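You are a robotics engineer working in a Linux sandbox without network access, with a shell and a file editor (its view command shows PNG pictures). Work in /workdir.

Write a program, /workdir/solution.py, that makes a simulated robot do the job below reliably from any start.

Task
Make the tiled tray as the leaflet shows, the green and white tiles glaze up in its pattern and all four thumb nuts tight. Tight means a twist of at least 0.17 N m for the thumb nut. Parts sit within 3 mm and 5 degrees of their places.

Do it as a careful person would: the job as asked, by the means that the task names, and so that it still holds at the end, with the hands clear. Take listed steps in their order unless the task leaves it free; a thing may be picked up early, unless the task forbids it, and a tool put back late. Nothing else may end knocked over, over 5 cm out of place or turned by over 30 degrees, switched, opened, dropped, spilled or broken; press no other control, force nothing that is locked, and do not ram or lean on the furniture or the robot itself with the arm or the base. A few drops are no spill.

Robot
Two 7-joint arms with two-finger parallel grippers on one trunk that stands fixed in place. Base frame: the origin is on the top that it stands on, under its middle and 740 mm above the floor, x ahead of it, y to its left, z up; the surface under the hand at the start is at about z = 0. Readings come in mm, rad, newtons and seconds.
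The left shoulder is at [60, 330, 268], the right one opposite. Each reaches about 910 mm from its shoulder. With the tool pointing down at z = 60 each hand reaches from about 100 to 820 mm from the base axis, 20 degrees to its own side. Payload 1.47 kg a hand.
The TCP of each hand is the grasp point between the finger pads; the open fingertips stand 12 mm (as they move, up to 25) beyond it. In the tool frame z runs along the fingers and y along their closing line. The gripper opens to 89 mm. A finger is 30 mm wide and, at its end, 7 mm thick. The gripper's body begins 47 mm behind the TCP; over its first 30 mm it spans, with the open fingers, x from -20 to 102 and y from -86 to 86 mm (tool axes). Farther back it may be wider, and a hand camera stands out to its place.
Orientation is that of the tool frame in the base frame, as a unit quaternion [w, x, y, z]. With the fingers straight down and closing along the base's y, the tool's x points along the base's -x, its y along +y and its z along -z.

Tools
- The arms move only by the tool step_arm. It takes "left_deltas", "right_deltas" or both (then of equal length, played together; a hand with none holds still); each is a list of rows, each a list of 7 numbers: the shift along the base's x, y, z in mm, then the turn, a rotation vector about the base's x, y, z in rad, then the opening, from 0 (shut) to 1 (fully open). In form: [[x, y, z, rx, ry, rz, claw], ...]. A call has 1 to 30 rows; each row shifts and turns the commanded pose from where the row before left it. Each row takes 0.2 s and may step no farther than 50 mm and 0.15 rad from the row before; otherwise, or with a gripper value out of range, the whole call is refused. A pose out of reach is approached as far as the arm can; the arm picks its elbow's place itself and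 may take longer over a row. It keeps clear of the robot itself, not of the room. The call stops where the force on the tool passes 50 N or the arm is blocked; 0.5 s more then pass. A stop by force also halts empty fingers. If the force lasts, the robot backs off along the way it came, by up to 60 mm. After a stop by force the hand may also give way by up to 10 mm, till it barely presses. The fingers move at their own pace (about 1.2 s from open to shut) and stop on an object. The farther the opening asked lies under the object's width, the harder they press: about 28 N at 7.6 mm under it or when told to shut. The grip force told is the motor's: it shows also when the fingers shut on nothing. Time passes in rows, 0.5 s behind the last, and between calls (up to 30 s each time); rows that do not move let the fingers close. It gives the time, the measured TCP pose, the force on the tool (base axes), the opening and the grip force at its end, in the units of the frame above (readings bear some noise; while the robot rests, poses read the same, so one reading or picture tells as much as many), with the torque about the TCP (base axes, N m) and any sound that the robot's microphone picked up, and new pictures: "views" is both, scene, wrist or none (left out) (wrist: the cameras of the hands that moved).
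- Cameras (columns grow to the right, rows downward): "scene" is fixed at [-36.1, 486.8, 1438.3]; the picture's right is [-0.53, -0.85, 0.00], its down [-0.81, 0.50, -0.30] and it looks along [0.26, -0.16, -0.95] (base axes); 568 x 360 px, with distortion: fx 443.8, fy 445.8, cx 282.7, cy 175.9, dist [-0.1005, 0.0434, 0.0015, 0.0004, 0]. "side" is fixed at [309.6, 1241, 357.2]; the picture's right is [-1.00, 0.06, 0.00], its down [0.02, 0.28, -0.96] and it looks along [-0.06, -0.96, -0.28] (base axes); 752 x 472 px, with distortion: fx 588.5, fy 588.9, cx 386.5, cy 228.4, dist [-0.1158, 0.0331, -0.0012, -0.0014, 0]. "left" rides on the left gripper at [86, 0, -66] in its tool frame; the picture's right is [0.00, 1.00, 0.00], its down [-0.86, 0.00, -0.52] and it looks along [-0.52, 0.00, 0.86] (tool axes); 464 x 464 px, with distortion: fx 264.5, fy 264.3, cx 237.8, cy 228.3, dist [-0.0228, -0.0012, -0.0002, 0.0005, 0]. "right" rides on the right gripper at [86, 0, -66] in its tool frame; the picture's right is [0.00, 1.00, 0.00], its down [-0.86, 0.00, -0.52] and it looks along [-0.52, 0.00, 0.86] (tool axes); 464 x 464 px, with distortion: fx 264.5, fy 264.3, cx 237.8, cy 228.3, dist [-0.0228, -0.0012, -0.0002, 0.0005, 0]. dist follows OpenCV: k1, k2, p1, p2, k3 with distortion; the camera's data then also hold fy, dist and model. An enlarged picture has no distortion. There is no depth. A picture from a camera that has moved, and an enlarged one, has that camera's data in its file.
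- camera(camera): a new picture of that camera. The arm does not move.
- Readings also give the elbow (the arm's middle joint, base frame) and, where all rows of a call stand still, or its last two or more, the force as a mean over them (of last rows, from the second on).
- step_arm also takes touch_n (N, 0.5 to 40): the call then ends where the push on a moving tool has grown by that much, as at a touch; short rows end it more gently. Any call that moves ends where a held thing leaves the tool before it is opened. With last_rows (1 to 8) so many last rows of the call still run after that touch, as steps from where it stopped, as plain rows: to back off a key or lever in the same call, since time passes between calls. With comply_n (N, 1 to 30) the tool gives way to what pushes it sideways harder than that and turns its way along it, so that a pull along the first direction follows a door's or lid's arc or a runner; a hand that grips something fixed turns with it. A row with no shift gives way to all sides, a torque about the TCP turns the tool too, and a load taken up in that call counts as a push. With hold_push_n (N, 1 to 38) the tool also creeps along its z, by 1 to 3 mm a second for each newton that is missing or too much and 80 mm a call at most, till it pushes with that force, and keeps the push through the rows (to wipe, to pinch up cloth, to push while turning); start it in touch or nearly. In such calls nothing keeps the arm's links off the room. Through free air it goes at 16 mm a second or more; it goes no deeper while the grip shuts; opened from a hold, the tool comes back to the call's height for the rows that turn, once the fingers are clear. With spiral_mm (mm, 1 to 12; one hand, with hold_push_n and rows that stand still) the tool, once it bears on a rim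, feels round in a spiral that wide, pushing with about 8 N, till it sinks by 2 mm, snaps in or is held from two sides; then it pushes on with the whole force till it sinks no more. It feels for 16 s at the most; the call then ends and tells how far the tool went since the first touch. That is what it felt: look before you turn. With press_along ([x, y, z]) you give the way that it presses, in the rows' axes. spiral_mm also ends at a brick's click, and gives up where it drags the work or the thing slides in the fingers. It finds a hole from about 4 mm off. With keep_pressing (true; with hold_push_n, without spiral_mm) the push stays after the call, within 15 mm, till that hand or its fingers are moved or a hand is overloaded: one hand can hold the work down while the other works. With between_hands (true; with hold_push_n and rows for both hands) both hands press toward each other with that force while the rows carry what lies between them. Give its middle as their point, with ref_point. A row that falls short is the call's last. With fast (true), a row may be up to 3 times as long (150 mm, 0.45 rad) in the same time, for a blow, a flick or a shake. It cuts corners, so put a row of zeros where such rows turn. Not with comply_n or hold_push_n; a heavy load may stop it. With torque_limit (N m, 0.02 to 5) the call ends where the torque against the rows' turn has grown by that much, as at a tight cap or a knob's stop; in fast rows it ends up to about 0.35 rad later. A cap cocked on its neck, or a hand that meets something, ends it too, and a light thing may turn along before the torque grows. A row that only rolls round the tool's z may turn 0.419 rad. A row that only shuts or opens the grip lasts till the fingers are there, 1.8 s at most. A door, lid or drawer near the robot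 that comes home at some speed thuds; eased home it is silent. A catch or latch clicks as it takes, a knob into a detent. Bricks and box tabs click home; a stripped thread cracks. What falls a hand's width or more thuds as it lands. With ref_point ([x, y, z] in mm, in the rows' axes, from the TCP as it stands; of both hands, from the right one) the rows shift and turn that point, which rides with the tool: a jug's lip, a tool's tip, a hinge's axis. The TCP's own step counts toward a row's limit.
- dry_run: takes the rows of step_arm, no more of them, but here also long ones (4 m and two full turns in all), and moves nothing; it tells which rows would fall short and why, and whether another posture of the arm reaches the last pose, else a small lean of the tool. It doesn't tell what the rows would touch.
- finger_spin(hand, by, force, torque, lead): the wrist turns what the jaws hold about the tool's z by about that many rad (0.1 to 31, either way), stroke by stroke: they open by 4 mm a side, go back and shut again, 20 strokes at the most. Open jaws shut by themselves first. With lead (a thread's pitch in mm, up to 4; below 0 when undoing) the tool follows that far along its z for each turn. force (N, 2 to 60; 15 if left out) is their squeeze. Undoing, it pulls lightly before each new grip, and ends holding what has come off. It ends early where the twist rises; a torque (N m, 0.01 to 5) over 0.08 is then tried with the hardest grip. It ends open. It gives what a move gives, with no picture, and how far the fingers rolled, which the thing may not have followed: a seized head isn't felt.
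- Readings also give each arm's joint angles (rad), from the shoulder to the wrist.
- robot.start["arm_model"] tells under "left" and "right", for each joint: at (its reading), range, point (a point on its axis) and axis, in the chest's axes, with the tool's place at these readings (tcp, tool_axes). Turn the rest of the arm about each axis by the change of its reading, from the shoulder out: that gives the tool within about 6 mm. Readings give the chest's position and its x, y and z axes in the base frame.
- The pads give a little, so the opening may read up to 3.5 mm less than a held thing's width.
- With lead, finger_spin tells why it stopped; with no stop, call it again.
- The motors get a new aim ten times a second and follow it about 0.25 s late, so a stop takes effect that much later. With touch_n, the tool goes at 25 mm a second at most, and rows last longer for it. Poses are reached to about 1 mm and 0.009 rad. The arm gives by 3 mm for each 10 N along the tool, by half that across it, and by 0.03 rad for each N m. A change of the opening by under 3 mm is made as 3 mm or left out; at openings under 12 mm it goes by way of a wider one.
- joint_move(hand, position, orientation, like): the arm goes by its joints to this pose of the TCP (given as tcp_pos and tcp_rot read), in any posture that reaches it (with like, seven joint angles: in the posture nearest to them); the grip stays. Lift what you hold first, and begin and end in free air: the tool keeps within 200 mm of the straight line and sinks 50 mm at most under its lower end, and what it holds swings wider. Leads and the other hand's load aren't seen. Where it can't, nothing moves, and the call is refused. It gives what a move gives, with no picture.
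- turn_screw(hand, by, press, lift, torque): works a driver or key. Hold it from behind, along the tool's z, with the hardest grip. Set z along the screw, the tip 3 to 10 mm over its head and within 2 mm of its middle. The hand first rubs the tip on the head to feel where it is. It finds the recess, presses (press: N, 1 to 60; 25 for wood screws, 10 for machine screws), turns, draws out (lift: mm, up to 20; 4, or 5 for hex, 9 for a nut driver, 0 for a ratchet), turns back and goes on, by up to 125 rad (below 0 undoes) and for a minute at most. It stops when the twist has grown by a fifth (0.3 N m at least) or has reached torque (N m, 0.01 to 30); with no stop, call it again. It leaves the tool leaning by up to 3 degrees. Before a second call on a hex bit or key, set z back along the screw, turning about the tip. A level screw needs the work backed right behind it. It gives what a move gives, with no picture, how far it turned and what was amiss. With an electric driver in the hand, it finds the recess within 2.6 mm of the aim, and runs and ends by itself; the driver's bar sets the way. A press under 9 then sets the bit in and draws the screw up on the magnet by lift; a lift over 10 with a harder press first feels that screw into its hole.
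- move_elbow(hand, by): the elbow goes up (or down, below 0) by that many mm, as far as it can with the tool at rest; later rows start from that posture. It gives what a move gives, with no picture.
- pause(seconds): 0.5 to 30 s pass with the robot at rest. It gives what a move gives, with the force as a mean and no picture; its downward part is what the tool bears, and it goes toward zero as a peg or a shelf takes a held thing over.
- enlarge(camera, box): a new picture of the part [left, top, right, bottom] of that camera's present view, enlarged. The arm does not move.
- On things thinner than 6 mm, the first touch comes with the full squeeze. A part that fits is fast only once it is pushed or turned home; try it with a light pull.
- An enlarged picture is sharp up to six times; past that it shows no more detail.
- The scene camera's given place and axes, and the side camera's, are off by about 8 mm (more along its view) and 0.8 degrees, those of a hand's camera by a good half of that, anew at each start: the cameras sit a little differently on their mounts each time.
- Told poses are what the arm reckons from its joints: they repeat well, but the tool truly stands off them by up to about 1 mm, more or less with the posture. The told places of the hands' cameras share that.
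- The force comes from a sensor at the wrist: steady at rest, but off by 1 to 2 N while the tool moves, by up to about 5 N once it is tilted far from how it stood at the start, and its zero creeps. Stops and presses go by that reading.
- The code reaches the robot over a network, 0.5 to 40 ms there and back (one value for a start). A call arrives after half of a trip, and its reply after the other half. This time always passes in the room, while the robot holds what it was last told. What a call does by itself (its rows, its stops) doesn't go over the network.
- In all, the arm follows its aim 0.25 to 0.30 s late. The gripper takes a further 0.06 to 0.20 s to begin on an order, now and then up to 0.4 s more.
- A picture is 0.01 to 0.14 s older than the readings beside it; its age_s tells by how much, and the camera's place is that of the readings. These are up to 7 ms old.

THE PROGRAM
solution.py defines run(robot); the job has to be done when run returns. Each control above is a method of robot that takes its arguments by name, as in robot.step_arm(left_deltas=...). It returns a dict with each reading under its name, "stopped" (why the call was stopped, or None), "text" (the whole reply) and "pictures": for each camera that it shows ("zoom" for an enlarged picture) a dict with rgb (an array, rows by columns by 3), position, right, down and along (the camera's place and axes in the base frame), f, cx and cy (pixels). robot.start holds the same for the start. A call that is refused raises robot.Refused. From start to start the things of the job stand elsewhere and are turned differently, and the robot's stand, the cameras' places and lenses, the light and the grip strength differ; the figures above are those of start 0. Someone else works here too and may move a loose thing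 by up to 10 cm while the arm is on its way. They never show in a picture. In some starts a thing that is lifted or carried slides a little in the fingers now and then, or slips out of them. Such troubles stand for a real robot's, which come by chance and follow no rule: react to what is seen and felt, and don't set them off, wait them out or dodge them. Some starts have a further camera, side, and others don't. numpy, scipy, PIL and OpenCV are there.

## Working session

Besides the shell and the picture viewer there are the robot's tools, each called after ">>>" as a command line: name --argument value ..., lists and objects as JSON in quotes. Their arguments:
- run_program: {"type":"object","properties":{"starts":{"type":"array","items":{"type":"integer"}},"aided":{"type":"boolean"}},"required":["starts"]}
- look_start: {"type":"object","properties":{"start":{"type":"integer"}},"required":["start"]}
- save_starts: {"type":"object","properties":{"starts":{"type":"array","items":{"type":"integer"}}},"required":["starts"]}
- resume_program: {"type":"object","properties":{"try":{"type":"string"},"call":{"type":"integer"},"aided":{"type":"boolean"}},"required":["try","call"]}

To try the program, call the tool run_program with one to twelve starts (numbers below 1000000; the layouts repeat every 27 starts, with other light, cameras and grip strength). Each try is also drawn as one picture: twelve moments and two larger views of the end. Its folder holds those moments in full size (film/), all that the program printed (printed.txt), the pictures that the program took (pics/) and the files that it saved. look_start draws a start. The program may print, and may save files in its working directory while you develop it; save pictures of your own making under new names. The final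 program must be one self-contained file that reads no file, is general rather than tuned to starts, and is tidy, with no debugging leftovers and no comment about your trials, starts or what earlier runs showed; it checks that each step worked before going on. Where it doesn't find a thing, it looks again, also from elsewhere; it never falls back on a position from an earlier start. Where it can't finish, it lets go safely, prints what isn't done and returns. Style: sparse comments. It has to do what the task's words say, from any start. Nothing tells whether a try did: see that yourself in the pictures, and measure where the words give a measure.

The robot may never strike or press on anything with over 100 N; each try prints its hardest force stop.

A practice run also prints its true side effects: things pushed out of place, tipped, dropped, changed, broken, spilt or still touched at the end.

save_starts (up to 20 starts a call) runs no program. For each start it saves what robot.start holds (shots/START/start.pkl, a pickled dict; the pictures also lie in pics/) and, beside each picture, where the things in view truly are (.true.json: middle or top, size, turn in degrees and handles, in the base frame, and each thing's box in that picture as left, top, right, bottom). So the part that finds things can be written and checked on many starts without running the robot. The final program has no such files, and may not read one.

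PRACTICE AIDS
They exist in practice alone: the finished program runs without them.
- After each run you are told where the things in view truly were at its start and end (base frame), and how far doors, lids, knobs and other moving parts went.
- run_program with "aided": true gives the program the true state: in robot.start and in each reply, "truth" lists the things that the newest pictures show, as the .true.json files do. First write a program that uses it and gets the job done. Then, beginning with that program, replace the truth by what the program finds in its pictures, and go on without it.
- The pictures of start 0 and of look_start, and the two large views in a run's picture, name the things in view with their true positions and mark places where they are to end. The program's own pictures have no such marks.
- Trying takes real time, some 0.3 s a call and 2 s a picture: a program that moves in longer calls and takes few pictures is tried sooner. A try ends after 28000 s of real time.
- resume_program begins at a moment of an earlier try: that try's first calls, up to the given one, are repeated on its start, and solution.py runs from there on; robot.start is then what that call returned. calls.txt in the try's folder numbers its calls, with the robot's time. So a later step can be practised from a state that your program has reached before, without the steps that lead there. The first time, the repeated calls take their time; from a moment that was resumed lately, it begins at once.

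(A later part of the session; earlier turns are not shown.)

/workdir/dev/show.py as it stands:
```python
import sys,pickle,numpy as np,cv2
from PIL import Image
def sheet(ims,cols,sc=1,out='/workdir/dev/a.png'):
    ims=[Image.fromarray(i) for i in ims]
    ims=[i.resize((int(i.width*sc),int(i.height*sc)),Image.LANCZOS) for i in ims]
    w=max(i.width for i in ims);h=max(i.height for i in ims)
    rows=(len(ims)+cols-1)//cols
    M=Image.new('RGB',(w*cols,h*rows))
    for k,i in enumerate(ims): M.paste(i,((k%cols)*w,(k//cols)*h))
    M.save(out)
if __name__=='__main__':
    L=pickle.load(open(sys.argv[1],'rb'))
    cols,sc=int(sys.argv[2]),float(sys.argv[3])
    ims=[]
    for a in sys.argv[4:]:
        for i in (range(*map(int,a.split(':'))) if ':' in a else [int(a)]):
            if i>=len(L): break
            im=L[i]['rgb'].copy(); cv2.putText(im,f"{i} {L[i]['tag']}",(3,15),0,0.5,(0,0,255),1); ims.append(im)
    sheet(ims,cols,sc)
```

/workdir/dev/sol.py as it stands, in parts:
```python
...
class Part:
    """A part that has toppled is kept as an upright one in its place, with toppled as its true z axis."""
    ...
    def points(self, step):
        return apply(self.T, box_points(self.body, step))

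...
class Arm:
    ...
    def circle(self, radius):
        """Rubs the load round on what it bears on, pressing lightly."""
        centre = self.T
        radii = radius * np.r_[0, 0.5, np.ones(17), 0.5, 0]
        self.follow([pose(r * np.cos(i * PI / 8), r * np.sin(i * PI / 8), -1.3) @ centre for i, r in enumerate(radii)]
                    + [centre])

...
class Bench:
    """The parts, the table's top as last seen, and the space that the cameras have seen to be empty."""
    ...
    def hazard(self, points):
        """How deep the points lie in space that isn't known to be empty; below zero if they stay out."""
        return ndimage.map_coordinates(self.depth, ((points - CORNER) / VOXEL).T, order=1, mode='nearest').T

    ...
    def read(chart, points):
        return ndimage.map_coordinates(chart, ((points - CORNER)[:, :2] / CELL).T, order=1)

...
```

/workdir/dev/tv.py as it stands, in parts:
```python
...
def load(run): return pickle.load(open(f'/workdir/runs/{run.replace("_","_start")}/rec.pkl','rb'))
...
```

```bash
cd /workdir; W=190 dev/lg 017_7 222 262 "go \|track\|unwind" | head -40; echo; W=190 dev/lg 017_22 56 90 "go \|track\|unwind" | head -40
```

```text
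226 touch (331.2,194.0,34.9|83.1) 3 -> 1.93 F[0.5 0. 0. ] dev[-0.3 0.3 -3.4] open49.1
227 gauge_load L -> ['0.85/0.38/1.59', '0.85/0.38/1.59', '0.85/0.38/1.59'] grasp(20.7,0.6,-25.0|-0.5) err[-0.9 -2. -0.1]0.4 TILT3
231 put_in S3
231 pick L wt(457.8,368.5,-0.2|175.1) (20.0,0.0,25.1|-0.0) 0 57.00
237 touch (438.5,369.3,25.1|175.1) 0 -> 8.26 F[0. 0.3 0.4] dev[ 0.8 -0.4 1.5] open56.7
237 MISHAP the fingers found no room beside the white tile
237 free_hands
238 examine wt(458.4,367.6,0.0|175.1)
244 rummage [view] white tile -> [0.8941245 wt(457.4,369.6,2.6|176.5)] 
244 RECOG 0.82 wt(456.7,368.3,-2.8|175.3 t3.4) None err[-0.4 0. -3.3]0.3
244 examine -> True clutter 12
246 put_in S3
246 move_aside wt(456.7,368.3,-2.8|175.3 t3.4) [[L (20.0,0.0,25.1|-0.0)]]
246 pick L wt(456.7,368.3,-2.8|175.3 t3.4) (-36.5,0.0,28.1|-0.0 t14.3) 0 57.00
248 forget wt(456.7,368.3,-2.8|175.3 t3.4)
248 MISHAP the white tile is no longer where it was
248 free_hands
250 - gone gt(228.5,509.6,5.6|166.1) err[-4.5 -4.4 -6.9]0.1
250 + new wt(455.3,367.4,-3.5|175.4) err[-1.7 -0.6 -4. ]0.4
250 + new gt(230.9,516.4,10.9|165.9) err[-2.1 2.4 -1.6]-0.1
250 examine wt(455.3,367.4,-3.5|175.4)
256 rummage [view] white tile -> [0.8906341 wt(457.3,369.4,2.6|176.5)] 
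256 RECOG 0.82 wt(456.8,368.4,-2.8|175.3 t2.5) None err[-0.3 0.2 -3.3]0.3
256 examine -> True clutter 7
256 examine gt(230.9,516.4,10.9|165.9)

57 touch (333.6,-53.0,22.4|112.5) 4 -> -0.11 F[0. 0. 0.5] dev[ 0.6 0.2 -1.2] open88.8
65 relocate_tray
72 put_in S0
72 move_aside lr(239.0,-372.9,-0.0|95.7) [[L (-38.0,0.0,31.4|-0.0)]]
72 pick R lr(239.0,-372.9,-0.0|95.7) (-46.2,0.0,30.6|-0.0 t14.3) 0 36.00
74 forget lr(239.0,-372.9,-0.0|95.7)
74 MISHAP the long rail is no longer where it was
74 free_hands
76 + new lr(238.6,-371.8,-0.1|95.6) err[-0.4 0.2 -0.1]0.6
76 examine lr(238.6,-371.8,-0.1|95.6)
82 rummage [view] long rail -> [0.8903192 lr(236.6,-370.8,-4.0|96.9)] 
82 RECOG 0.88 lr(238.8,-372.2,-0.1|95.5 t0.3) None err[-0.3 -0.2 -0.1]0.5
82 examine -> True clutter 0
86 put_in S0
86 move_aside lr(238.8,-372.2,0.0|95.5) [[L (-38.0,0.0,31.4|-0.0)]]
86 pick R lr(238.8,-372.2,0.0|95.5) (11.0,0.0,31.4|-0.0 t25.8) 3.14 36.00
```

```bash
cd /workdir; python3 - <<'E'
import re
s=open('dev/e7.py').read()
s=re.sub(r"in \[\(1,0,11\).*?\] for h","in [(.97,0,13),(.97,1,13),(.97,0,14),(.97,1,12),(.95,0,13),(.95,1,14),(.95,0,12),(.93,0,13)] for h",s)
open('dev/e7.py','w').write(s)
E
cat dev/sol.py dev/e7.py > solution.py; cd dev; python3 tv.py 3 1 017_7:233t 017_7:248t 017_22:74t 017_22:88t 017_3:164t 017_7:240t
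```

```text
233t True
248t True
74t True
88t False
164t True
240t True
```

>>> run_program --starts '[12]' --aided true

```text
start 12: the program crashed; ended at 215 s after 203 calls; force stops 0; side effects: tt long is still touched; picture: runs/020_start12/film.png
truly, at the start (base frame, mm): tray board middle [321.0, 105.0, 19.0], turned 1.0 degrees; long rail middle [261.0, -187.0, 10.0], turned 101.0 degrees; short rail middle [397.0, -398.0, 10.0], turned -45.0 degrees; long rail middle [510.0, -184.0, 10.0], turned 177.0 degrees; short rail middle [470.0, -8.0, 10.0], turned 89.0 degrees; white tile middle [423.0, 359.0, 17.0], turned 34.0 degrees; white tile middle [169.0, 474.0, 17.0], turned 25.0 degrees; green tile middle [240.0, 326.0, 17.0], turned 25.0 degrees; green tile middle [204.0, 400.0, 17.0], turned 25.0 degrees; green tile middle [469.0, 291.0, 17.0], turned 34.0 degrees; green tile middle [376.0, 427.0, 17.0], turned 34.0 degrees; thumb nut middle [401.0, -243.0, 8.0], turned 4.0 degrees; thumb nut middle [420.0, -60.0, 8.0], turned -147.0 degrees; thumb nut middle [181.0, -182.0, 8.0], turned 164.0 degrees; thumb nut middle [526.0, -340.0, 8.0], turned -153.0 degrees; tile rest middle [423.0, 359.0, 6.0], turned -56.0 degrees
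truly, at the end (base frame, mm): tray board middle [321.0, 105.0, 19.0], turned 1.0 degrees; long rail middle [261.0, -187.0, 10.0], turned 101.0 degrees; short rail middle [397.0, -398.0, 10.0], turned -45.0 degrees; long rail middle [511.0, -184.0, 9.0], turned 178.0 degrees; short rail middle [470.0, -8.0, 10.0], turned 89.0 degrees; white tile middle [423.0, 359.0, 17.0], turned 34.0 degrees; white tile middle [169.0, 474.0, 17.0], turned 25.0 degrees; green tile middle [240.0, 326.0, 17.0], turned 25.0 degrees; green tile middle [204.0, 400.0, 17.0], turned 25.0 degrees; green tile middle [469.0, 291.0, 17.0], turned 34.0 degrees; green tile middle [376.0, 427.0, 17.0], turned 34.0 degrees; thumb nut middle [401.0, -243.0, 8.0], turned 4.0 degrees; thumb nut middle [420.0, -60.0, 8.0], turned -147.0 degrees; thumb nut middle [181.0, -182.0, 8.0], turned 164.0 degrees; thumb nut middle [526.0, -340.0, 8.0], turned -153.0 degrees; cactus middle [645.0, -450.0, 81.0], turned 40.0 degrees
0.97 2 0 down0.1 t55 [-2. 13.] | open t57 [-2. 13.] | 10 t90 [4. 9.] | end t90 [4. 9.]
-0.97 2 0 down0.6 t35 [ 3. 13.] | open t33 [ 3. 13.] | 10 t0 [-2. 10.] | end t0 [-2. 10.]
0.97 2 1 down-0.2 t56 [-2. 13.] | open t56 [-1. 13.] | 10 t90 [6. 9.] | end t90 [6. 9.]
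-0.97 2 1 down0.2 t34 [ 3. 13.] | open t34 [ 3. 13.] | 10 t0 [-5. 10.] | end t0 [-5. 10.]
0.97 2 0 down0.1 t56 [-3. 13.] | open t58 [-2. 13.] | 10 t90 [2. 9.] | end t90 [2. 9.]
-0.97 2 0 down1.3 t34 [ 3. 13.] | open t30 [ 2.9 13. ] | 10 t0 [-3. 10.] | end t0 [-3. 10.]
0.97 2 1 down-0.7 t55 [-1. 13.] | open t53 [-1.9 13. ] | 10 t90 [-4.  9.] | end t90 [-4.  9.]
-0.97 2 1 down0.1 t35 [ 2. 13.] | open t37 [ 3. 13.] | 10 t0 [ 1. 10.] | end t0 [ 1. 10.]
0.95 2 0 down0.1 t54 [-2. 13.] | open t57 [-1. 13.] | 10 t90 [4. 9.] | end t90 [4. 9.]
-0.95 2 0 down1.0 t36 [ 3. 14.] | open t33 [ 2. 13.] | 10 t0 [-2. 10.] | end t0 [-2. 10.]
0.95 2 1 down0.3 t55 [-3. 13.] | open t58 [-2. 13.] | 10 t90 [4. 9.] | end t90 [4. 9.]
Traceback (most recent call last):
  File "solution.py", line 1675, in run
    R.grip(38);R.line(raised(G,50));R.line(G,8);R.grip(8);R.line(raised(G,30))
                                                ~~~~~~^^^
  File "solution.py", line 680, in grip
    self.follow([self.T], [gap])
    ~~~~~~~~~~~^^^^^^^^^^^^^^^^^
  File "solution.py", line 637, in follow
    raise Mishap('the part slipped out of the fingers')
<run_path>.Mishap: the part slipped out of the fingers
```

View /workdir/dev/a.png

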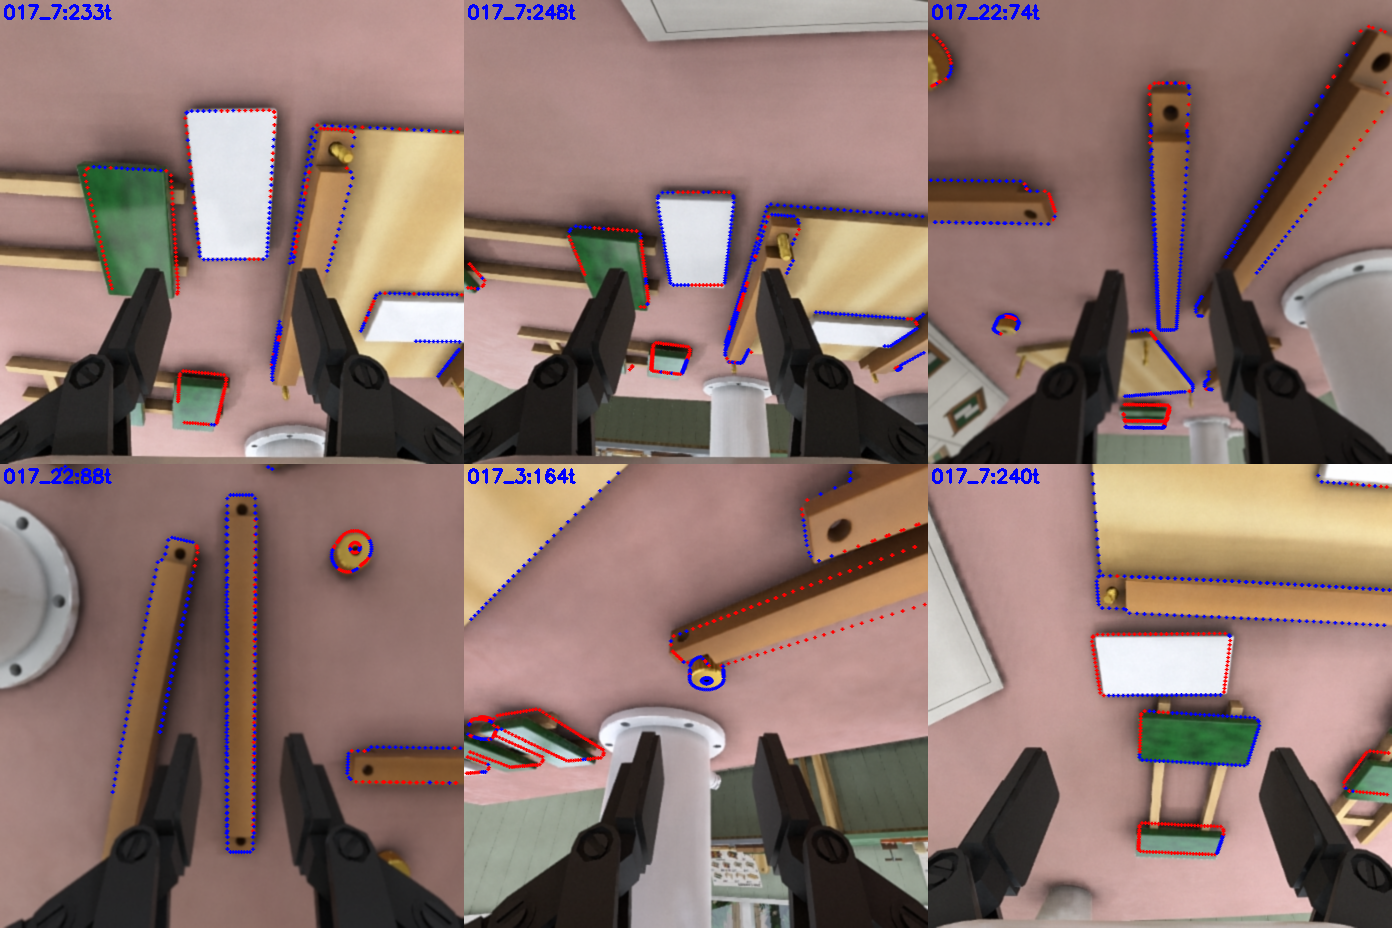

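```bash
cd /workdir; for s in 19 7 20; do echo == $s; n=$(grep "not at the height" runs/017_start$s/out.txt | head -1 | awk '{print $1}'); W=170 dev/lg 017_$s $((n-45)) $((n+10)) "go \|track\|unwind\|rummage" | tail -22; done
```

```text
== 19
717 drag gt(254.9,32.4,10.0|-179.9) (256.0,30.4,10.0|-179.7)
720 touch (254.9,32.4,41.0|-89.9) 4 -> -0.28 F[-0.1 -0.3 0.4] dev[ 0.5 -0.1 0.4] open56.1
725 drag gt(332.3,7.4,10.0|-89.2) (332.1,5.6,10.0|-89.7)
728 touch (332.3,7.4,41.0|-179.2) 4 -> -0.28 F[-1. -0.3 2.7] dev[-0.4 -0.2 4. ] open56.1
733 drag gt(333.4,6.4,10.0|-88.8) (333.5,4.4,10.0|-89.7)
736 touch (333.4,6.4,41.0|-178.8) 4 -> -0.08 F[ 0. -0.1 0. ] dev[ 0. -0.3 3.3] open56.1
741 drag gt(255.5,30.6,10.0|179.5) (257.2,29.3,10.0|-179.7)
744 touch (255.5,30.6,41.0|-90.5) 4 -> -0.08 F[-0.1 -0.4 0.5] dev[ 1. -0.6 -10.5] open56.1
749 put_in S7
749 move_aside gt(375.3,147.4,-3.6|148.6 t28.9) [[R (0.0,0.0,25.1|-0.0)]]
749 loosen gt(375.3,147.4,-3.6|148.6 t28.9)
749 drag gt(375.3,147.4,-3.6|148.6 t28.9) (391.7,174.3,13.7|148.6 t28.9)
752 touch (366.7,135.2,23.5|-122.3 t28.9) 4 -> 11.70 F[ 0.1 -2. 1.3] dev[0.1 2.9 4.2] open56.1
752 MISHAP the green tile is not at the height that was expected
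752 free_hands
755 put_in S7
755 move_aside gt(375.3,147.4,-3.6|148.6 t28.9) [[R (0.0,0.0,25.1|-0.0)]]
755 loosen gt(375.3,147.4,-3.6|148.6 t28.9)
755 drag gt(375.3,147.4,-3.6|148.6 t28.9) (391.7,174.3,13.7|148.6 t28.9)
761 touch (366.7,135.2,23.5|57.7 t28.9) 4 -> 12.10 F[ 0.7 -1.5 3.8] dev[ 1.5 -0.8 2.7] open56.1
761 MISHAP the green tile is not at the height that was expected
761 free_hands
== 7
606 RECOG 0.89 gt(467.1,332.5,17.8|172.5 t38.3) [0.1 0.8 0.6] err[-1.2 -2.2 0.3]-0.5 TILT52
606 examine -> True clutter 33
608 move_aside gt(467.1,332.5,17.8|172.5 t38.3)
608 pick L gt(467.1,332.5,17.8|172.5 t38.3) (-40.9,0.0,29.4|-0.0 t25.8) 0 57.00
610 forget gt(467.1,332.5,17.8|172.5 t38.3)
610 MISHAP the green tile is no longer where it was
610 free_hands
612 examine gt(463.8,332.8,12.6|160.4)
618 RECOG 0.86 gt(467.2,332.7,17.6|172.4 t38.4) [0.1 0.8 0.6] err[-1.1 -2.1 0.1]-0.6 TILT52
618 examine -> True clutter 34
620 move_aside gt(467.2,332.7,17.6|172.4 t38.4)
620 loosen gt(467.2,332.7,17.6|172.4 t38.4)
620 drag gt(467.2,332.7,17.6|172.4 t38.4) (495.1,349.2,33.3|172.4 t38.4)
623 touch (464.9,313.6,41.9|-97.4 t38.4) 4 -> 13.84 F[-0.5 -0.3 4.3] dev[ 0.9 -0.3 0.7] open56.1
623 MISHAP the green tile is not at the height that was expected
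623 free_hands
628 move_aside gt(467.2,332.7,17.6|172.4 t38.4)
628 loosen gt(467.2,332.7,17.6|172.4 t38.4)
628 drag gt(467.2,332.7,17.6|172.4 t38.4) (495.1,349.2,33.3|172.4 t38.4)
631 touch (464.9,313.6,41.9|82.6 t38.4) 4 -> 14.04 F[-0.3 1.2 4.5] dev[ 0.3 0.5 -1.1] open56.1
631 MISHAP the green tile is not at the height that was expected
631 free_hands
== 20
371 INJECT green tile (365.4,244.6,95.4|81.9 t0.6)
371 MISHAP X
371 free_hands
371 forget gt(359.1,200.7,69.7|82.3 t0.4)
373 examine gt(362.0,206.6,12.6|88.2)
382 RECOG 0.82 gt(362.0,205.6,9.8|86.1 t6.2) None err[-0.5 -0.4 -0.7]0.1
382 examine -> True clutter 0
386 move_aside gt(362.1,206.5,8.2|86.5 t6.2)
386 pick L gt(362.1,206.5,8.2|86.5 t6.2) (-40.9,0.0,29.4|-0.0 t25.8) 3.14 57.00
391 forget gt(362.1,206.5,8.2|-93.5 t6.2)
391 MISHAP the green tile is no longer where it was
391 free_hands
395 examine gt(364.6,206.5,12.6|88.2)
406 RECOG 0.85 gt(362.5,205.6,9.7|86.6 t2.4) None err[ 0.4 -0.6 -0.8]0.6
406 examine -> True clutter 0
410 ADOPT S5 gt(362.8,206.5,7.7|87.1 t2.4)
410 drag gt(362.8,206.5,7.7|87.1 t2.4) (358.0,163.6,7.7|82.6 t2.4)
414 touch (362.1,205.4,38.6|-2.8 t2.4) 4 -> 3.59 F[ 0.3 -0.4 0.9] dev[ 0.1 0.4 -0.1] open56.0
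414 MISHAP the green tile is not at the height that was expected
414 free_hands
419 drag gt(361.4,206.5,10.0|86.3) (358.1,163.8,10.0|82.6)
422 touch (361.4,206.5,41.0|176.3) 4 -> -0.28 F[0.6 0.1 0.2] dev[-0.3 -0.3 -1. ] open56.0
```

```bash
cd /workdir; grep -n "RECOG.*gt(37\|RECOG.*gt(38" runs/017_start19/out.txt | head -3 | cut -c1-140;  grep "gt(375.3,147.4" runs/017_start19/out.txt | head -2| cut -c1-140; grep MISHAP runs/017_start22/out.txt | sed 's/  */ /g' | cut -c1-70 | awk '{$2="";$3="";print}' | tr '\n' '|' | sed 's/the //g'; echo; grep "forget lr" runs/017_start22/out.txt | cut -c1-80
```

```text
436: 458  884   RECOG 0.80 gt(376.6,148.0,11.2|144.9 t28.9) None err[-0.6  0.2  1.2]-0.1 TILT27
463: 483  936   RECOG 0.79 gt(376.5,148.0,11.2|145.0 t28.9) None err[-0.8  0.2  1.1]-0.0 TILT27
 749 1363   move_aside gt(375.3,147.4,-3.6|148.6 t28.9) [[R (0.0,0.0,25.1|-0.0)]]
 749 1363    loosen gt(375.3,147.4,-3.6|148.6 t28.9)
74   long rail is no longer where it was|106   long rail is no longer where it was|139   long rail is no longer where it was|210   X|222   right hand did not get to its aim|239   right hand did not get to its aim|244   right hand did not get to its aim|291   X|352   X|367   green tile is no longer where it was|438   X|505   X|525   green tile is not at height that was expected|554   X|627   X|648   right hand did not get to its aim|698   short rail is no longer where it was|748   short rail is no longer where it was|762   right hand did not get to its aim|855   a long rail is not in its place|866   long rail has slid too far in fingers|
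  74  143     forget lr(239.0,-372.9,-0.0|95.7)
 106  211    forget lr(499.9,189.8,0.0|-114.4)
 139  280     forget lr(177.8,-403.5,-0.3|83.1)
 855 1614   forget lr(105.5,-58.0,10.0|-65.5)
```

```bash
cd /workdir; W=150 dev/lg 017_22 752 880 "go \|unwind\|rummage\|new\|gone" | head -60; grep -o "^ *[0-9]* " <(grep "track\|confirm" runs/017_start22/out.txt | awk '$1>835 && $1<856') | sort -u | tr '\n' ' '
```

```text
758 examine sr(267.0,356.0,6.0|97.1)
762 MISHAP the right hand did not get to its aim
762 free_hands
763 STOP step_arm stopped in row 2 (right hand): the force on the tool passed its limit at 56 N (the readings are from after the stop)
763 free_hands
767 examine sr(257.0,353.0,6.0|101.3)
773 RECOG 0.81 sr(248.9,356.5,-2.9|95.7 t6.1) None err[-9.2 0.4 -5.9]-4.3 TILT3
773 examine -> True clutter 668
773 examine lr(329.1,-347.3,-0.0|174.8)
779 RECOG 0.98 lr(329.3,-347.2,0.5|174.9 t1.6) None err[0.3 0.5 0.5]-0.1
779 examine -> True clutter 0
786 track -> True ['0.81/0.60/0.14'] b(184.6,-22.4,0.0|-65.8) err[-0.4 0.6]0.2
786 confirm lr(105.6,-57.9,10.0|-65.8) -> False ['0.35/0.69/0.34'] rel(0.0,-86.6,10.0|0.0) err[-158.4 -70.9 0. ]0.2
788 track -> True ['0.79/0.54/0.16'] b(184.3,-22.4,0.0|-65.8) err[-0.7 0.6]0.2
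788 confirm lr(105.3,-58.0,10.0|-65.8) -> False ['0.07/0.76/1.33'] rel(0.0,-86.6,10.0|0.0) err[-158.7 -71. 0. ]0.2
795 track -> True ['0.79/0.55/0.12'] b(184.2,-22.9,0.0|-65.7) err[-0.8 0.1]0.3
795 confirm lr(105.2,-58.5,10.0|-65.7) -> False ['0.27/0.47/0.66'] rel(0.0,-86.6,10.0|0.0) err[-158.8 -71.5 0. ]0.3
795 put_in S8
795 move_aside sr(98.8,-151.2,0.1|98.1) [[R (-14.0,0.0,36.4|-0.0)]]
795 pick R sr(98.8,-151.2,0.1|98.1) (24.9,0.0,35.6|-0.0 t14.3) 3.14 36.00
800 touch (102.7,-174.6,35.6|-82.1 t14.3) 0 -> 0.89 F[0.2 0.3 0.7] dev[ 0.7 0.3 -0.6] open36.3
802 set_aside R [[R (-14.0,0.0,36.4|-0.0)]] []
803 gauge_load R -> ['0.62/0.41/3.79', '0.62/0.41/3.79', '0.75/0.40/3.93'] grasp(-29.7,0.2,-30.7|0.2 t14.8) err[ 0.7 -3.4 -0.2]0.0
807 touch (292.5,-520.7,37.2|-82.4 t14.8) 6 -> 0.48 F[0.4 0. 0.4] dev[ 0.5 0.7 -0.2] open17.9
810 pick R sr(290.5,-499.6,0.0|-82.2) (-14.0,0.0,36.4|-0.0) 0 36.00
817 touch (288.2,-483.2,36.4|-82.3) 0 -> 0.10 F[0.1 0.3 0.5] dev[ 0.6 0.4 -2.2] open37.3
821 gauge_load R -> ['0.88/0.57/0.08', '0.88/0.57/0.08', '0.88/0.57/0.08'] grasp(14.2,0.3,-35.7|0.1) err[ 0.1 -0.2 0.9]0.2
821 track -> True ['0.87/0.19/0.26'] b(184.8,-22.1,0.0|-65.6) err[-0.2 0.9]0.4
828 touch (243.7,-116.9,45.7|-155.6) 3 -> 16.81 F[-0.2 -0.2 0.6] dev[ 0. 0.1 -2.1] open17.9
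828 circle 0.80
830 touch (243.7,-116.9,45.7|-155.6) 3 -> 16.31 F[ 0.2 0.2 -0.2] dev[ 0.2 0.2 -0.1] open17.9
830 circle 1.40
833 touch (243.7,-116.9,45.7|-155.6) 3 -> 0.51 F[0.2 0. 1.3] dev[-0.6 0.1 -0.1] open17.9
834 gauge_load R -> ['1.00/0.33/0.18'] grasp(14.2,0.3,-35.5|0.1 t0.9) err[-0.1 -0.1 1. ]0.4
841 track -> True ['0.76/0.49/0.14'] b(184.5,-22.2,0.0|-65.6) err[-0.5 -0.2]0.4
841 confirm lr(105.7,-58.1,10.0|-65.6) -> False ['0.23/0.70/0.92'] rel(0.0,-86.6,10.0|-0.0) err[-158.3 -72.1 0. ]0.4
848 track -> True ['0.78/0.52/0.13'] b(184.3,-22.3,0.0|-65.7) err[-0.7 -0.3]0.3
848 confirm lr(105.4,-58.0,10.0|-65.7) -> False ['0.21/0.45/0.94'] rel(0.0,-86.6,10.0|-0.0) err[-158.6 -72. 0. ]0.3
855 track -> True ['0.80/0.53/0.08'] b(184.4,-22.2,0.0|-65.5) err[-0.6 -0.2]0.5
855 confirm lr(105.5,-58.0,10.0|-65.5) -> False ['0.05/0.76/2.52'] rel(0.0,-86.6,10.0|0.0) err[-158.5 -72. 0. ]0.5
855 forget lr(105.5,-58.0,10.0|-65.5)
855 MISHAP a long rail is not in its place
855 free_hands
857 track -> True ['0.97/0.65/0.13'] b(184.5,-22.4,0.0|-65.5) err[-0.5 -0.4]0.5
857 put_in S0
857 pick R lr(329.3,-347.2,0.0|174.9) (-38.0,0.0,31.4|-0.0) 0 36.00
862 touch (366.6,-351.3,31.4|174.9) 0 -> -0.70 F[0.4 0.1 0.6] dev[ 0.6 0.2 -4.9] open36.1
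866 gauge_load R -> ['0.92/0.67/0.12'] grasp(38.3,0.3,-30.1|0.1 t0.5) err[-1.1 0.3 0.7]0.5
866 track -> True ['0.88/0.25/0.16'] b(184.0,-21.9,0.0|-65.6) err[-1. 0.1]0.4
866 MISHAP the long rail has slid too far in the fingers
866 free_hands
866 set_aside R
867 gauge_load R -> ['0.96/0.60/0.13'] grasp(38.3,0.3,-30.3|0.1 t0.8) err[-0.9 0.3 0.6]0.5
870 touch (355.2,-183.9,29.8|-155.9 t0.8) 6 -> 1.67 F[0.3 0.5 0. ] dev[0.4 0.6 3.9] open17.9
 841   848   855  
```

```bash
cd /workdir/dev; python3 tv.py 3 0.9 017_19:481t 017_19:483t 017_7:616t 017_7:618t 017_22:851t 017_22:855t
```

```text
481t True
483t True
616t True
618t True
851t True
855t True
```

View /workdir/dev/a.png

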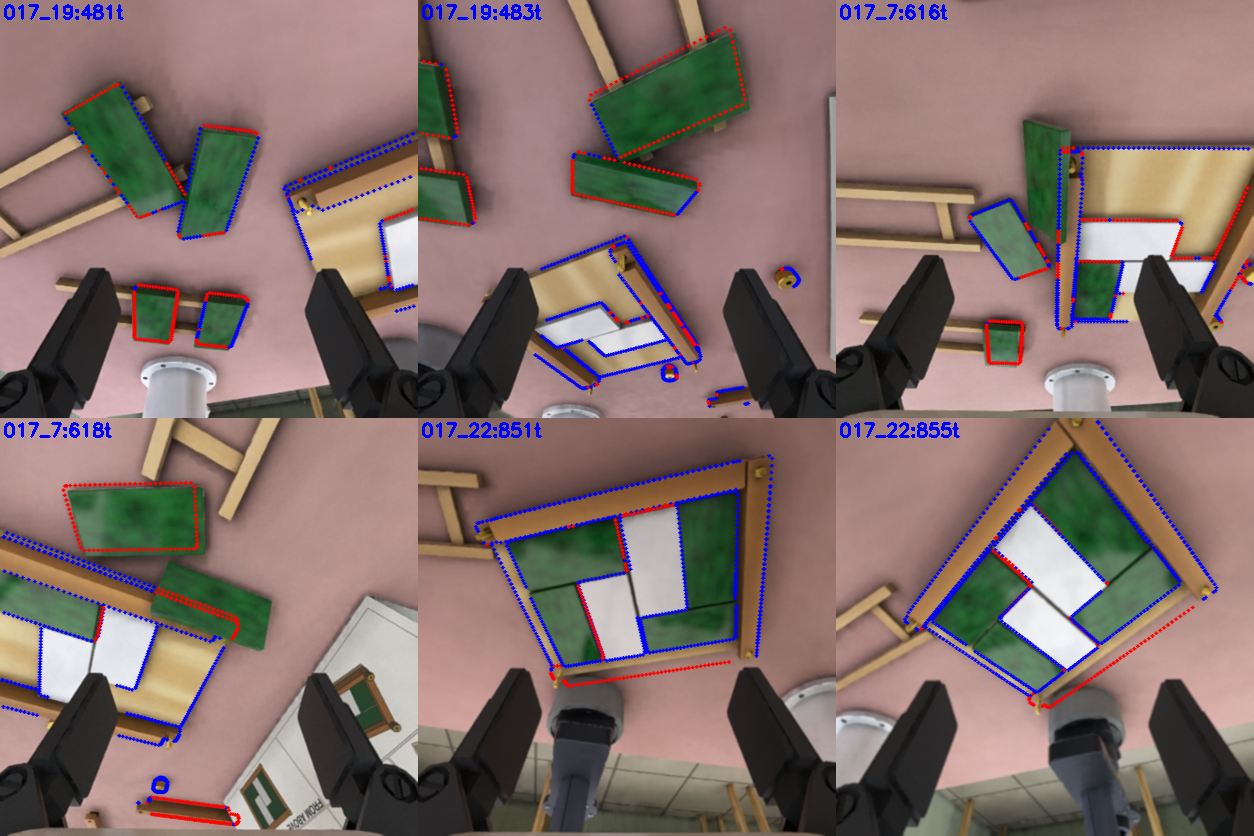

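```bash
cd /workdir; W=150 dev/lg 017_22 625 700 "go \|unwind\|rummage\|track" | head -40; W=170 dev/lg 017_22 758 764 | grep -v "new\|gone"; W=150 dev/lg 017_19 484 749 | grep "gt(37\|gt(38" | head -5
```

```text
627 INJECT short rail (381.1,-346.7,106.5|-177.7 t0.3)
627 MISHAP X
627 free_hands
627 forget sr(367.3,-347.3,70.0|-177.7 t0.3)
631 examine sr(367.3,-317.3,6.0|12.7)
637 RECOG 0.97 sr(366.6,-315.9,0.7|11.6 t2.2) [-0.2 1. 0. ] err[-0.3 -0.3 1.7]-0.4 TILT90
637 examine -> True clutter 0
639 put_in S8
639 move_aside sr(366.6,-315.9,0.7|11.6 t2.2) [[L (-14.0,0.0,36.4|-0.0)]]
639 pick R sr(366.6,-315.9,0.7|11.6 t2.2) (0.0,0.0,36.4|-0.0) 3.14 36.00
644 touch (366.9,-317.2,37.1|-168.4 t2.2) 0 -> -1.12 F[ 0.2 -0.3 0.2] dev[-0.1 -0.3 -0.5] open36.1
646 set_aside R [[L (-14.0,0.0,36.4|-0.0)]] []
648 KEY right hand  row 8 (row 8: the arm is stretched; short by 9.0 mm and 0.07 rad)
648 MISHAP the right hand did not get to its aim
648 free_hands
648 set_aside R
651 touch (484.5,-395.2,28.9|46.3 t57.3) 6 -> 0.23 F[-0.3 -0.2 1. ] dev[-0.2 0.1 3.1] open20.0
654 examine sr(499.9,-409.8,0.0|46.5)
664 RECOG 0.94 sr(508.2,-418.4,0.8|47.3 t1.7) [ 0.7 -0.7 -0. ] err[-0.6 0.4 1.8]0.3 TILT90
664 examine -> True clutter 0
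668 put_in S8
668 move_aside sr(508.2,-418.4,0.8|47.3 t1.7) [[L (-14.0,0.0,36.4|-0.0)]]
668 pick R sr(508.2,-418.4,0.8|47.3 t1.7) (0.0,0.0,36.4|-0.0) 3.14 36.00
673 touch (509.0,-419.1,37.2|-132.7 t1.7) 0 -> 0.08 F[0.3 0.1 0.5] dev[ 0.2 -0.2 3.7] open35.6
675 set_aside R [[L (-14.0,0.0,36.4|-0.0)]] []
680 touch (449.1,164.6,28.9|-102.5 t57.3) 6 -> 12.43 F[-0.3 0. 0. ] dev[ 1. 0.5 -6.2] open20.0
683 examine sr(470.9,160.6,12.4|-102.8)
694 RECOG 0.38 sr(318.4,304.5,-9.7|98.7 t1.5) [-1. -0.2 -0. ] err[-41.6 28.7 -17.7]36.7 TILT94
694 examine -> False clutter 0
696 move_aside sr(120.7,-153.3,0.0|79.7) [[L (-14.0,0.0,36.4|-0.0)]]
696 pick R sr(120.7,-153.3,0.0|79.7) (-6.3,0.0,35.6|-0.0 t14.3) 3.14 36.00
698 forget sr(120.7,-153.3,0.0|-100.3)
698 MISHAP the short rail is no longer where it was
698 free_hands
758 rummage [view] short rail -> [0.72965115 sr(267.0,356.0,6.0|97.1)] 
758 examine sr(267.0,356.0,6.0|97.1)
758 go R (305.5,310.1,158.5|130.0) r685 roll-2.1 rows19 risk 0.29 max 0.29 q35 [-0. -0.] elb 5
758 go L (215.5,525.8,330.0|-127.0) r250 roll0.0 rows8 risk 0.00 max 0.00 q35 [0. 0.] elb 2
761 unwind -> None [-1. -0.8 0. 2.4 0. 1.5 -0. ] (215.7,525.7,329.5|-127.2)
762 MISHAP the right hand did not get to its aim
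762 free_hands
762 go R (312.3,-418.1,300.0|61.0) r267 roll-1.7 rows22 risk 0.03 max 0.58 q35 [ 0.4 -0.4] elb 25
763 STOP step_arm stopped in row 2 (right hand): the force on the tool passed its limit at 56 N (the readings are from after the stop)
763 free_hands
763 go R (399.4,-410.9,300.0|128.5) r349 roll-0.7 rows21 risk 0.01 max 0.23 q35 [ 0.4 -0.4] elb 27
749 move_aside gt(375.3,147.4,-3.6|148.6 t28.9) [[R (0.0,0.0,25.1|-0.0)]]
749 loosen gt(375.3,147.4,-3.6|148.6 t28.9)
749 drag gt(375.3,147.4,-3.6|148.6 t28.9) (391.7,174.3,13.7|148.6 t28.9)
```

```bash
cd /workdir; python3 - <<'E'
import pickle,numpy as np
s,rec,_=pickle.load(open('runs/017_start22/rec.pkl','rb'))
last=None
for i,(n,k,r) in enumerate(rec):
    if i>620 and i<790 and n=='camera':
        x=[(t['name'][:1]+t['name'][5:7],[int(c) for c in t['centre']]) for t in r['truth'] if 'rail' in t['name'] or 'board' in t['name']]
        new=[y for y in x if str(y) not in (last or '')]; last=(last or '')+str(x)
        if new: print(i+1,new)
print(rec[761][2]['text'][:600])
E
W=150 dev/lg 017_22 700 757 "go \|unwind\|rummage\|track" | head -40
```

```text
631 [('tbo', [284, -81, 19]), ('lra', [364, -47, 20]), ('s r', [121, -151, 10]), ('lra', [204, -113, 20]), ('s r', [367, -316, 9])]
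658 [('s r', [509, -419, 9])]
690 [('tbo', [184, -23, 19]), ('lra', [263, 13, 20]), ('s r', [99, -151, 10]), ('lra', [106, -57, 20]), ('s r', [486, 152, 12])]
692 [('s r', [389, 251, 12])]
694 [('s r', [360, 276, 18])]
721 [('s r', [271, 389, 22])]
728 [('s r', [266, 355, 13])]
739 [('tbo', [185, -23, 19]), ('lra', [264, 13, 20]), ('lra', [106, -57, 54])]
748 [('lra', [329, -348, 10])]
765 [('s r', [258, 355, 13])]
clock: 1437.5
left_tcp_pos: [215.3, 525.6, 330.0]
left_tcp_rot: [0.0, 0.896, 0.445, 0.002]
left_contact_force: [0.2, 0.3, -0.5]
left_torque: [-0.06, 0.02, 0.02]
left_opening: 88.8
left_grasp_force: 0.1
left_joint angles: [-0.956, -0.794, 0.035, 2.4, 0.028, 1.532, -0.012]
left_elbow: [-38.2, 187.9, 511.0]
right_tcp_pos: [315.4, 308.0, 186.7]
right_tcp_rot: [-0.007, 0.9, -0.435, 0.036]
right_contact_force: [5.6, -13.1, 33.4]
right_torque: [-1.11, -1.34, -0.35]
right_opening: 88.8
right_grasp_force: 0.1
right_joint angles: [1.051, 0.902, 0.36, 0.86, -0.356, 1.419, 2.236]
right_elbow: [172.9, -94.
702 examine sr(99.7,-150.3,6.0|97.1)
708 RECOG 0.81 sr(114.8,-76.5,12.7|114.7 t2.2) None err[16. 74.8 12.7]16.7
708 examine -> True clutter 384
710 examine sr(100.0,-149.0,6.0|97.1)
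716 RECOG 0.96 sr(100.0,-151.4,1.2|97.0 t1.7) None err[ 0.8 -0.6 1.2]-1.0
716 examine -> True clutter 48
718 relocate_tray
728 move_aside sr(114.8,-76.5,12.7|114.7 t2.2)
728 pick R sr(114.8,-76.5,12.7|114.7 t2.2) (-31.1,0.0,36.4|-0.0) 0 36.00
736 touch (128.6,-103.7,49.7|114.7 t2.2) 0 -> 0.22 F[0.4 0.2 0.2] dev[0.1 0.1 3. ] open36.1
738 set_aside R None []
739 gauge_load R -> ['0.12/0.56/0.28', '0.44/0.57/0.17', '0.44/0.57/0.17'] grasp(31.2,-0.0,-36.4|-0.0) err[15.7 75. 47.1]16.7
743 touch (381.0,-352.9,36.4|174.6) 6 -> 4.30 F[0. 0.4 1.2] dev[0.4 0.9 5.7] open17.9
746 put_in S8
746 pick R sr(350.4,-349.3,4.2|175.0) (-14.0,0.0,36.4|-0.0) 0 36.00
748 - gone sr(350.4,-349.3,4.2|175.0) err[ 251.4 -198.3 4.2]77.0
748 + new lr(328.9,-348.0,0.1|174.9) err[-0.1 0. 0.1]-0.1
748 forget sr(350.4,-349.3,4.2|175.0)
748 MISHAP the short rail is no longer where it was
748 free_hands
```

```bash
cd /workdir; W=170 dev/lg 017_22 675 700 | grep "go \|unwind"; python3 - <<'E'
import pickle,numpy as np
s,rec,_=pickle.load(open('runs/017_start22/rec.pkl','rb'))
for i in list(range(675,694))+[759,760,761]:
    n,k,r=rec[i]
    print(i+1,n,list(k)[0][:5],r['right_tcp_pos'],r['right_contact_force'],r['right_opening'],r['left_tcp_pos'],r['left_contact_force'],r.get('sound',''))
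E
cd dev; python3 tv.py 3 0.8 017_22:690t 017_22:692t 017_22:694t 017_22:706t 017_22:708t 017_22:771t
```

```text
675 go R (449.1,164.6,73.9|-102.5 t57.3) r629 roll0.4 rows28 risk 0.09 max 1.16 q35 [-0.4 0.1] elb 24
683 go L (412.0,135.5,164.9|23.0) r402 roll-2.2 rows27 risk 0.05 max 0.05 q35 [-0.1 -0. ] elb 19
685 unwind -> None [ 1.9 0.8 -0.9 1.8 -0.6 0.8 0.3] (434.6,168.1,169.8|-103.2 t57.5)
685 go R (3.3,-573.5,330.0|100.5) r250 roll0.4 rows29 risk 0.00 max 0.02 q35 [-0.9 -0.6] elb 111
688 unwind -> None [-1. -0.9 -0.5 2.4 -0.4 1.6 0.1] (3.7,-573.7,329.3|100.6)
690 go L (488.8,160.7,164.9|-179.5) r461 roll0.4 rows23 risk 0.83 max 0.83 q35 [0.2 0. ] elb 8
692 go L (470.8,178.5,164.9|-89.4) r438 roll1.9 rows15 risk 0.04 max 0.04 q35 [ 0.5 -0. ] elb 7
694 go R (433.2,-304.3,300.0|-146.9) r374 roll0.5 rows16 risk 0.00 max 0.00 q35 [-0.5 -0.4] elb 169
696 go R (125.0,-130.1,103.5|-100.3 t14.3) r210 roll0.1 rows12 risk 0.00 max 0.03 q35 [0.1 0. ] elb 7
698 go R (163.3,-87.1,300.0|-122.8) r264 roll-0.2 rows5 risk 0.01 max 0.42 q35 [0.7 0.4] elb 109
676 step_arm right [448.0, 164.1, 72.2] [-2.2, -1.7, -1.3] 20.0 [215.1, 525.4, 329.4] [0.3, 0.4, -0.4] 
677 step_arm right [449.2, 165.6, 47.6] [-3.2, -3.0, 1.8] 20.0 [215.2, 525.4, 329.4] [0.3, 0.3, -0.5] 
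678 step_arm right [450.3, 165.7, 45.5] [-0.1, 0.1, 0.1] 20.0 [215.2, 525.4, 329.4] [0.2, 0.4, -0.6] 
679 step_arm right [450.2, 165.3, 43.8] [-0.2, 0.3, 0.1] 20.0 [215.2, 525.4, 329.4] [0.4, 0.3, -0.7] 
680 step_arm right [450.1, 165.1, 41.3] [-0.3, 0.0, 0.0] 20.0 [215.2, 525.4, 329.4] [0.5, 0.3, -0.6] 
681 step_arm right [451.9, 164.9, 43.3] [-0.1, 0.3, 0.4] 22.1 [215.2, 525.4, 329.4] [0.2, 0.4, -0.5] 
682 step_arm right [435.2, 168.5, 54.2] [0.1, 0.3, 0.5] 22.1 [215.2, 525.4, 329.4] [0.4, 0.4, -0.5] 
683 step_arm right [434.8, 167.9, 86.3] [-0.2, 0.2, 0.4] 22.1 [215.2, 525.4, 329.4] [0.4, 0.3, -0.6] 
684 step_arm right [435.0, 167.7, 169.9] [0.2, 0.6, 0.2] 22.1 [215.2, 525.4, 329.4] [0.3, 0.5, -0.5] 
685 joint_move hand [434.6, 168.1, 169.8] [-0.5, 0.4, 0.2] 22.1 [215.2, 525.4, 329.4] [0.3, 0.5, -0.6] 
686 step_arm right [3.5, -573.8, 329.8] [0.4, 0.0, 0.5] 22.1 [215.2, 525.4, 329.4] [0.5, 0.6, -0.5] 
687 step_arm right [3.5, -573.8, 329.7] [0.5, 0.0, 0.5] 22.1 [215.2, 525.4, 329.4] [0.5, 0.6, -0.6] 
688 joint_move hand [3.7, -573.7, 329.3] [0.2, 0.6, 0.0] 22.1 [215.2, 525.4, 329.4] [0.5, 0.4, -0.6] 
689 step_arm left_ [3.8, -573.8, 330.2] [0.4, 0.3, 0.4] 22.1 [412.0, 135.2, 165.6] [0.8, 0.2, -0.8] 
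690t False
692t False
694t False
706t False
708t False
771t TrueTraceback (most recent call last):
  File "<stdin>", line 5, in <module>
KeyError: 'right_tcp_pos'
```

View /workdir/dev/a.png

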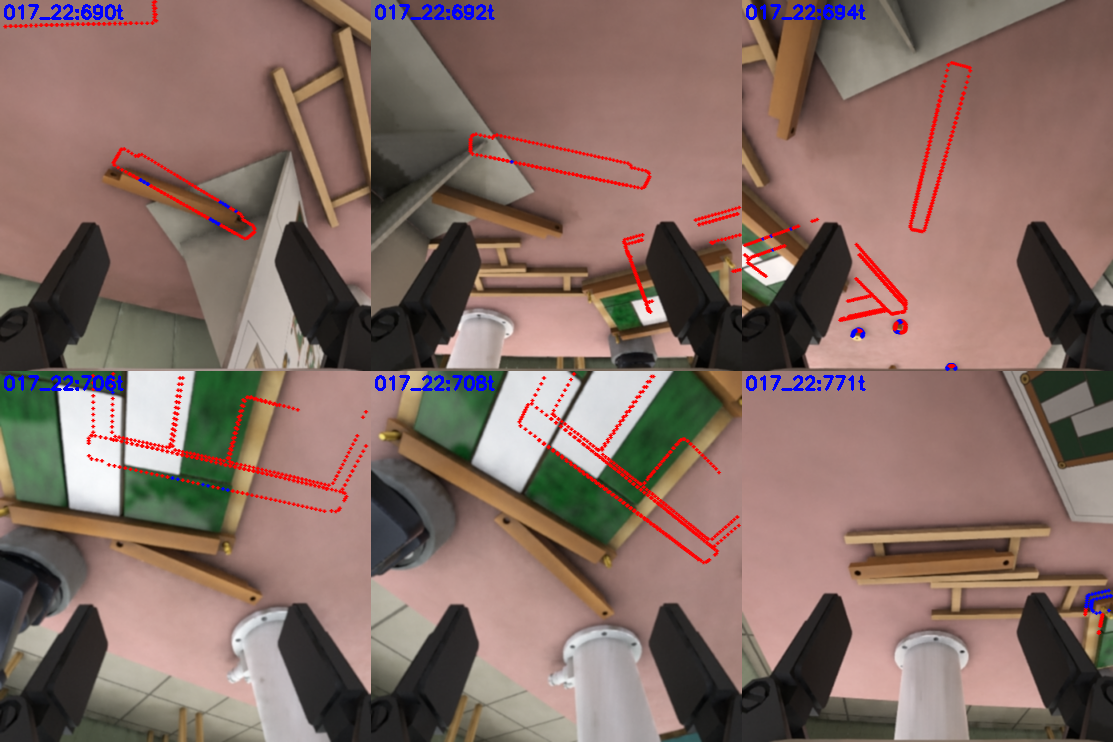

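```bash
cd /workdir; cat > dev/t17.py <<'E'
import sys,pickle,zlib
sys.path.insert(0,'/workdir/dev')
from sol import *
run,call=sys.argv[1].replace('_','_start'),int(sys.argv[2])
s,rec,_=pickle.load(open(f'/workdir/runs/{run}/rec.pkl','rb'))
S=pickle.load(open(f'/workdir/runs/{run}/states.pkl','rb')); st=pickle.loads(zlib.decompress(S[max(k for k in S if k<=call)]))
def px(p): return (int((800-p[1])/2.5),int((1000-p[0])/2.5))
ims=[]
for z in (50,130):
    g=np.stack(np.meshgrid(1000-np.arange(480)*2.5,800-np.arange(640)*2.5,[z],indexing='ij'),-1)[:,:,0]
    b=Bench();vars(b).update(st['bench']);h=b.hazard(g)
    im=np.dstack([np.where(h>0,60,np.where(h>-28,170,230))]*3).astype(np.uint8).copy()
    for k,T in [st['board']]+st['loose']:
        cv2.polylines(im,[cv2.convexHull(np.array([px(p) for p in Part(k,T).points(1000)]))],True,(0,128,0))
    for c in map(int,sys.argv[2:]):
        n,k,r=rec[c-1]; key=[x for x in k if 'deltas' in x][0]; hand=key.split('_')[0]
        p0=[x[2] for x in rec[:c-1] if hand+'_tcp_pos' in x[2]][-1][hand+'_tcp_pos']
        P=np.cumsum([p0]+[x[:3] for x in k[key]],0)
        for p in P: cv2.circle(im,px(p),2,(0,0,255),-1)
        if z==50: print(P[::4].round().tolist())
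    ims.append(im)
sc=np.asarray(s['pictures']['scene']['rgb'])[...,::-1]
cv2.imwrite('/workdir/dev/a.png',np.vstack([np.hstack(ims),np.hstack([sc,np.zeros((sc.shape[0],1280-sc.shape[1],3),np.uint8)])]))
E
python3 dev/t17.py 017_22 676
```

```text
[[509.0, -420.0, 86.0], [442.0, -329.0, 84.0], [360.0, -268.0, 81.0], [312.0, -227.0, 79.0], [375.0, -152.0, 78.0], [420.0, -59.0, 77.0], [446.0, 48.0, 75.0], [449.0, 165.0, 74.0]]
```

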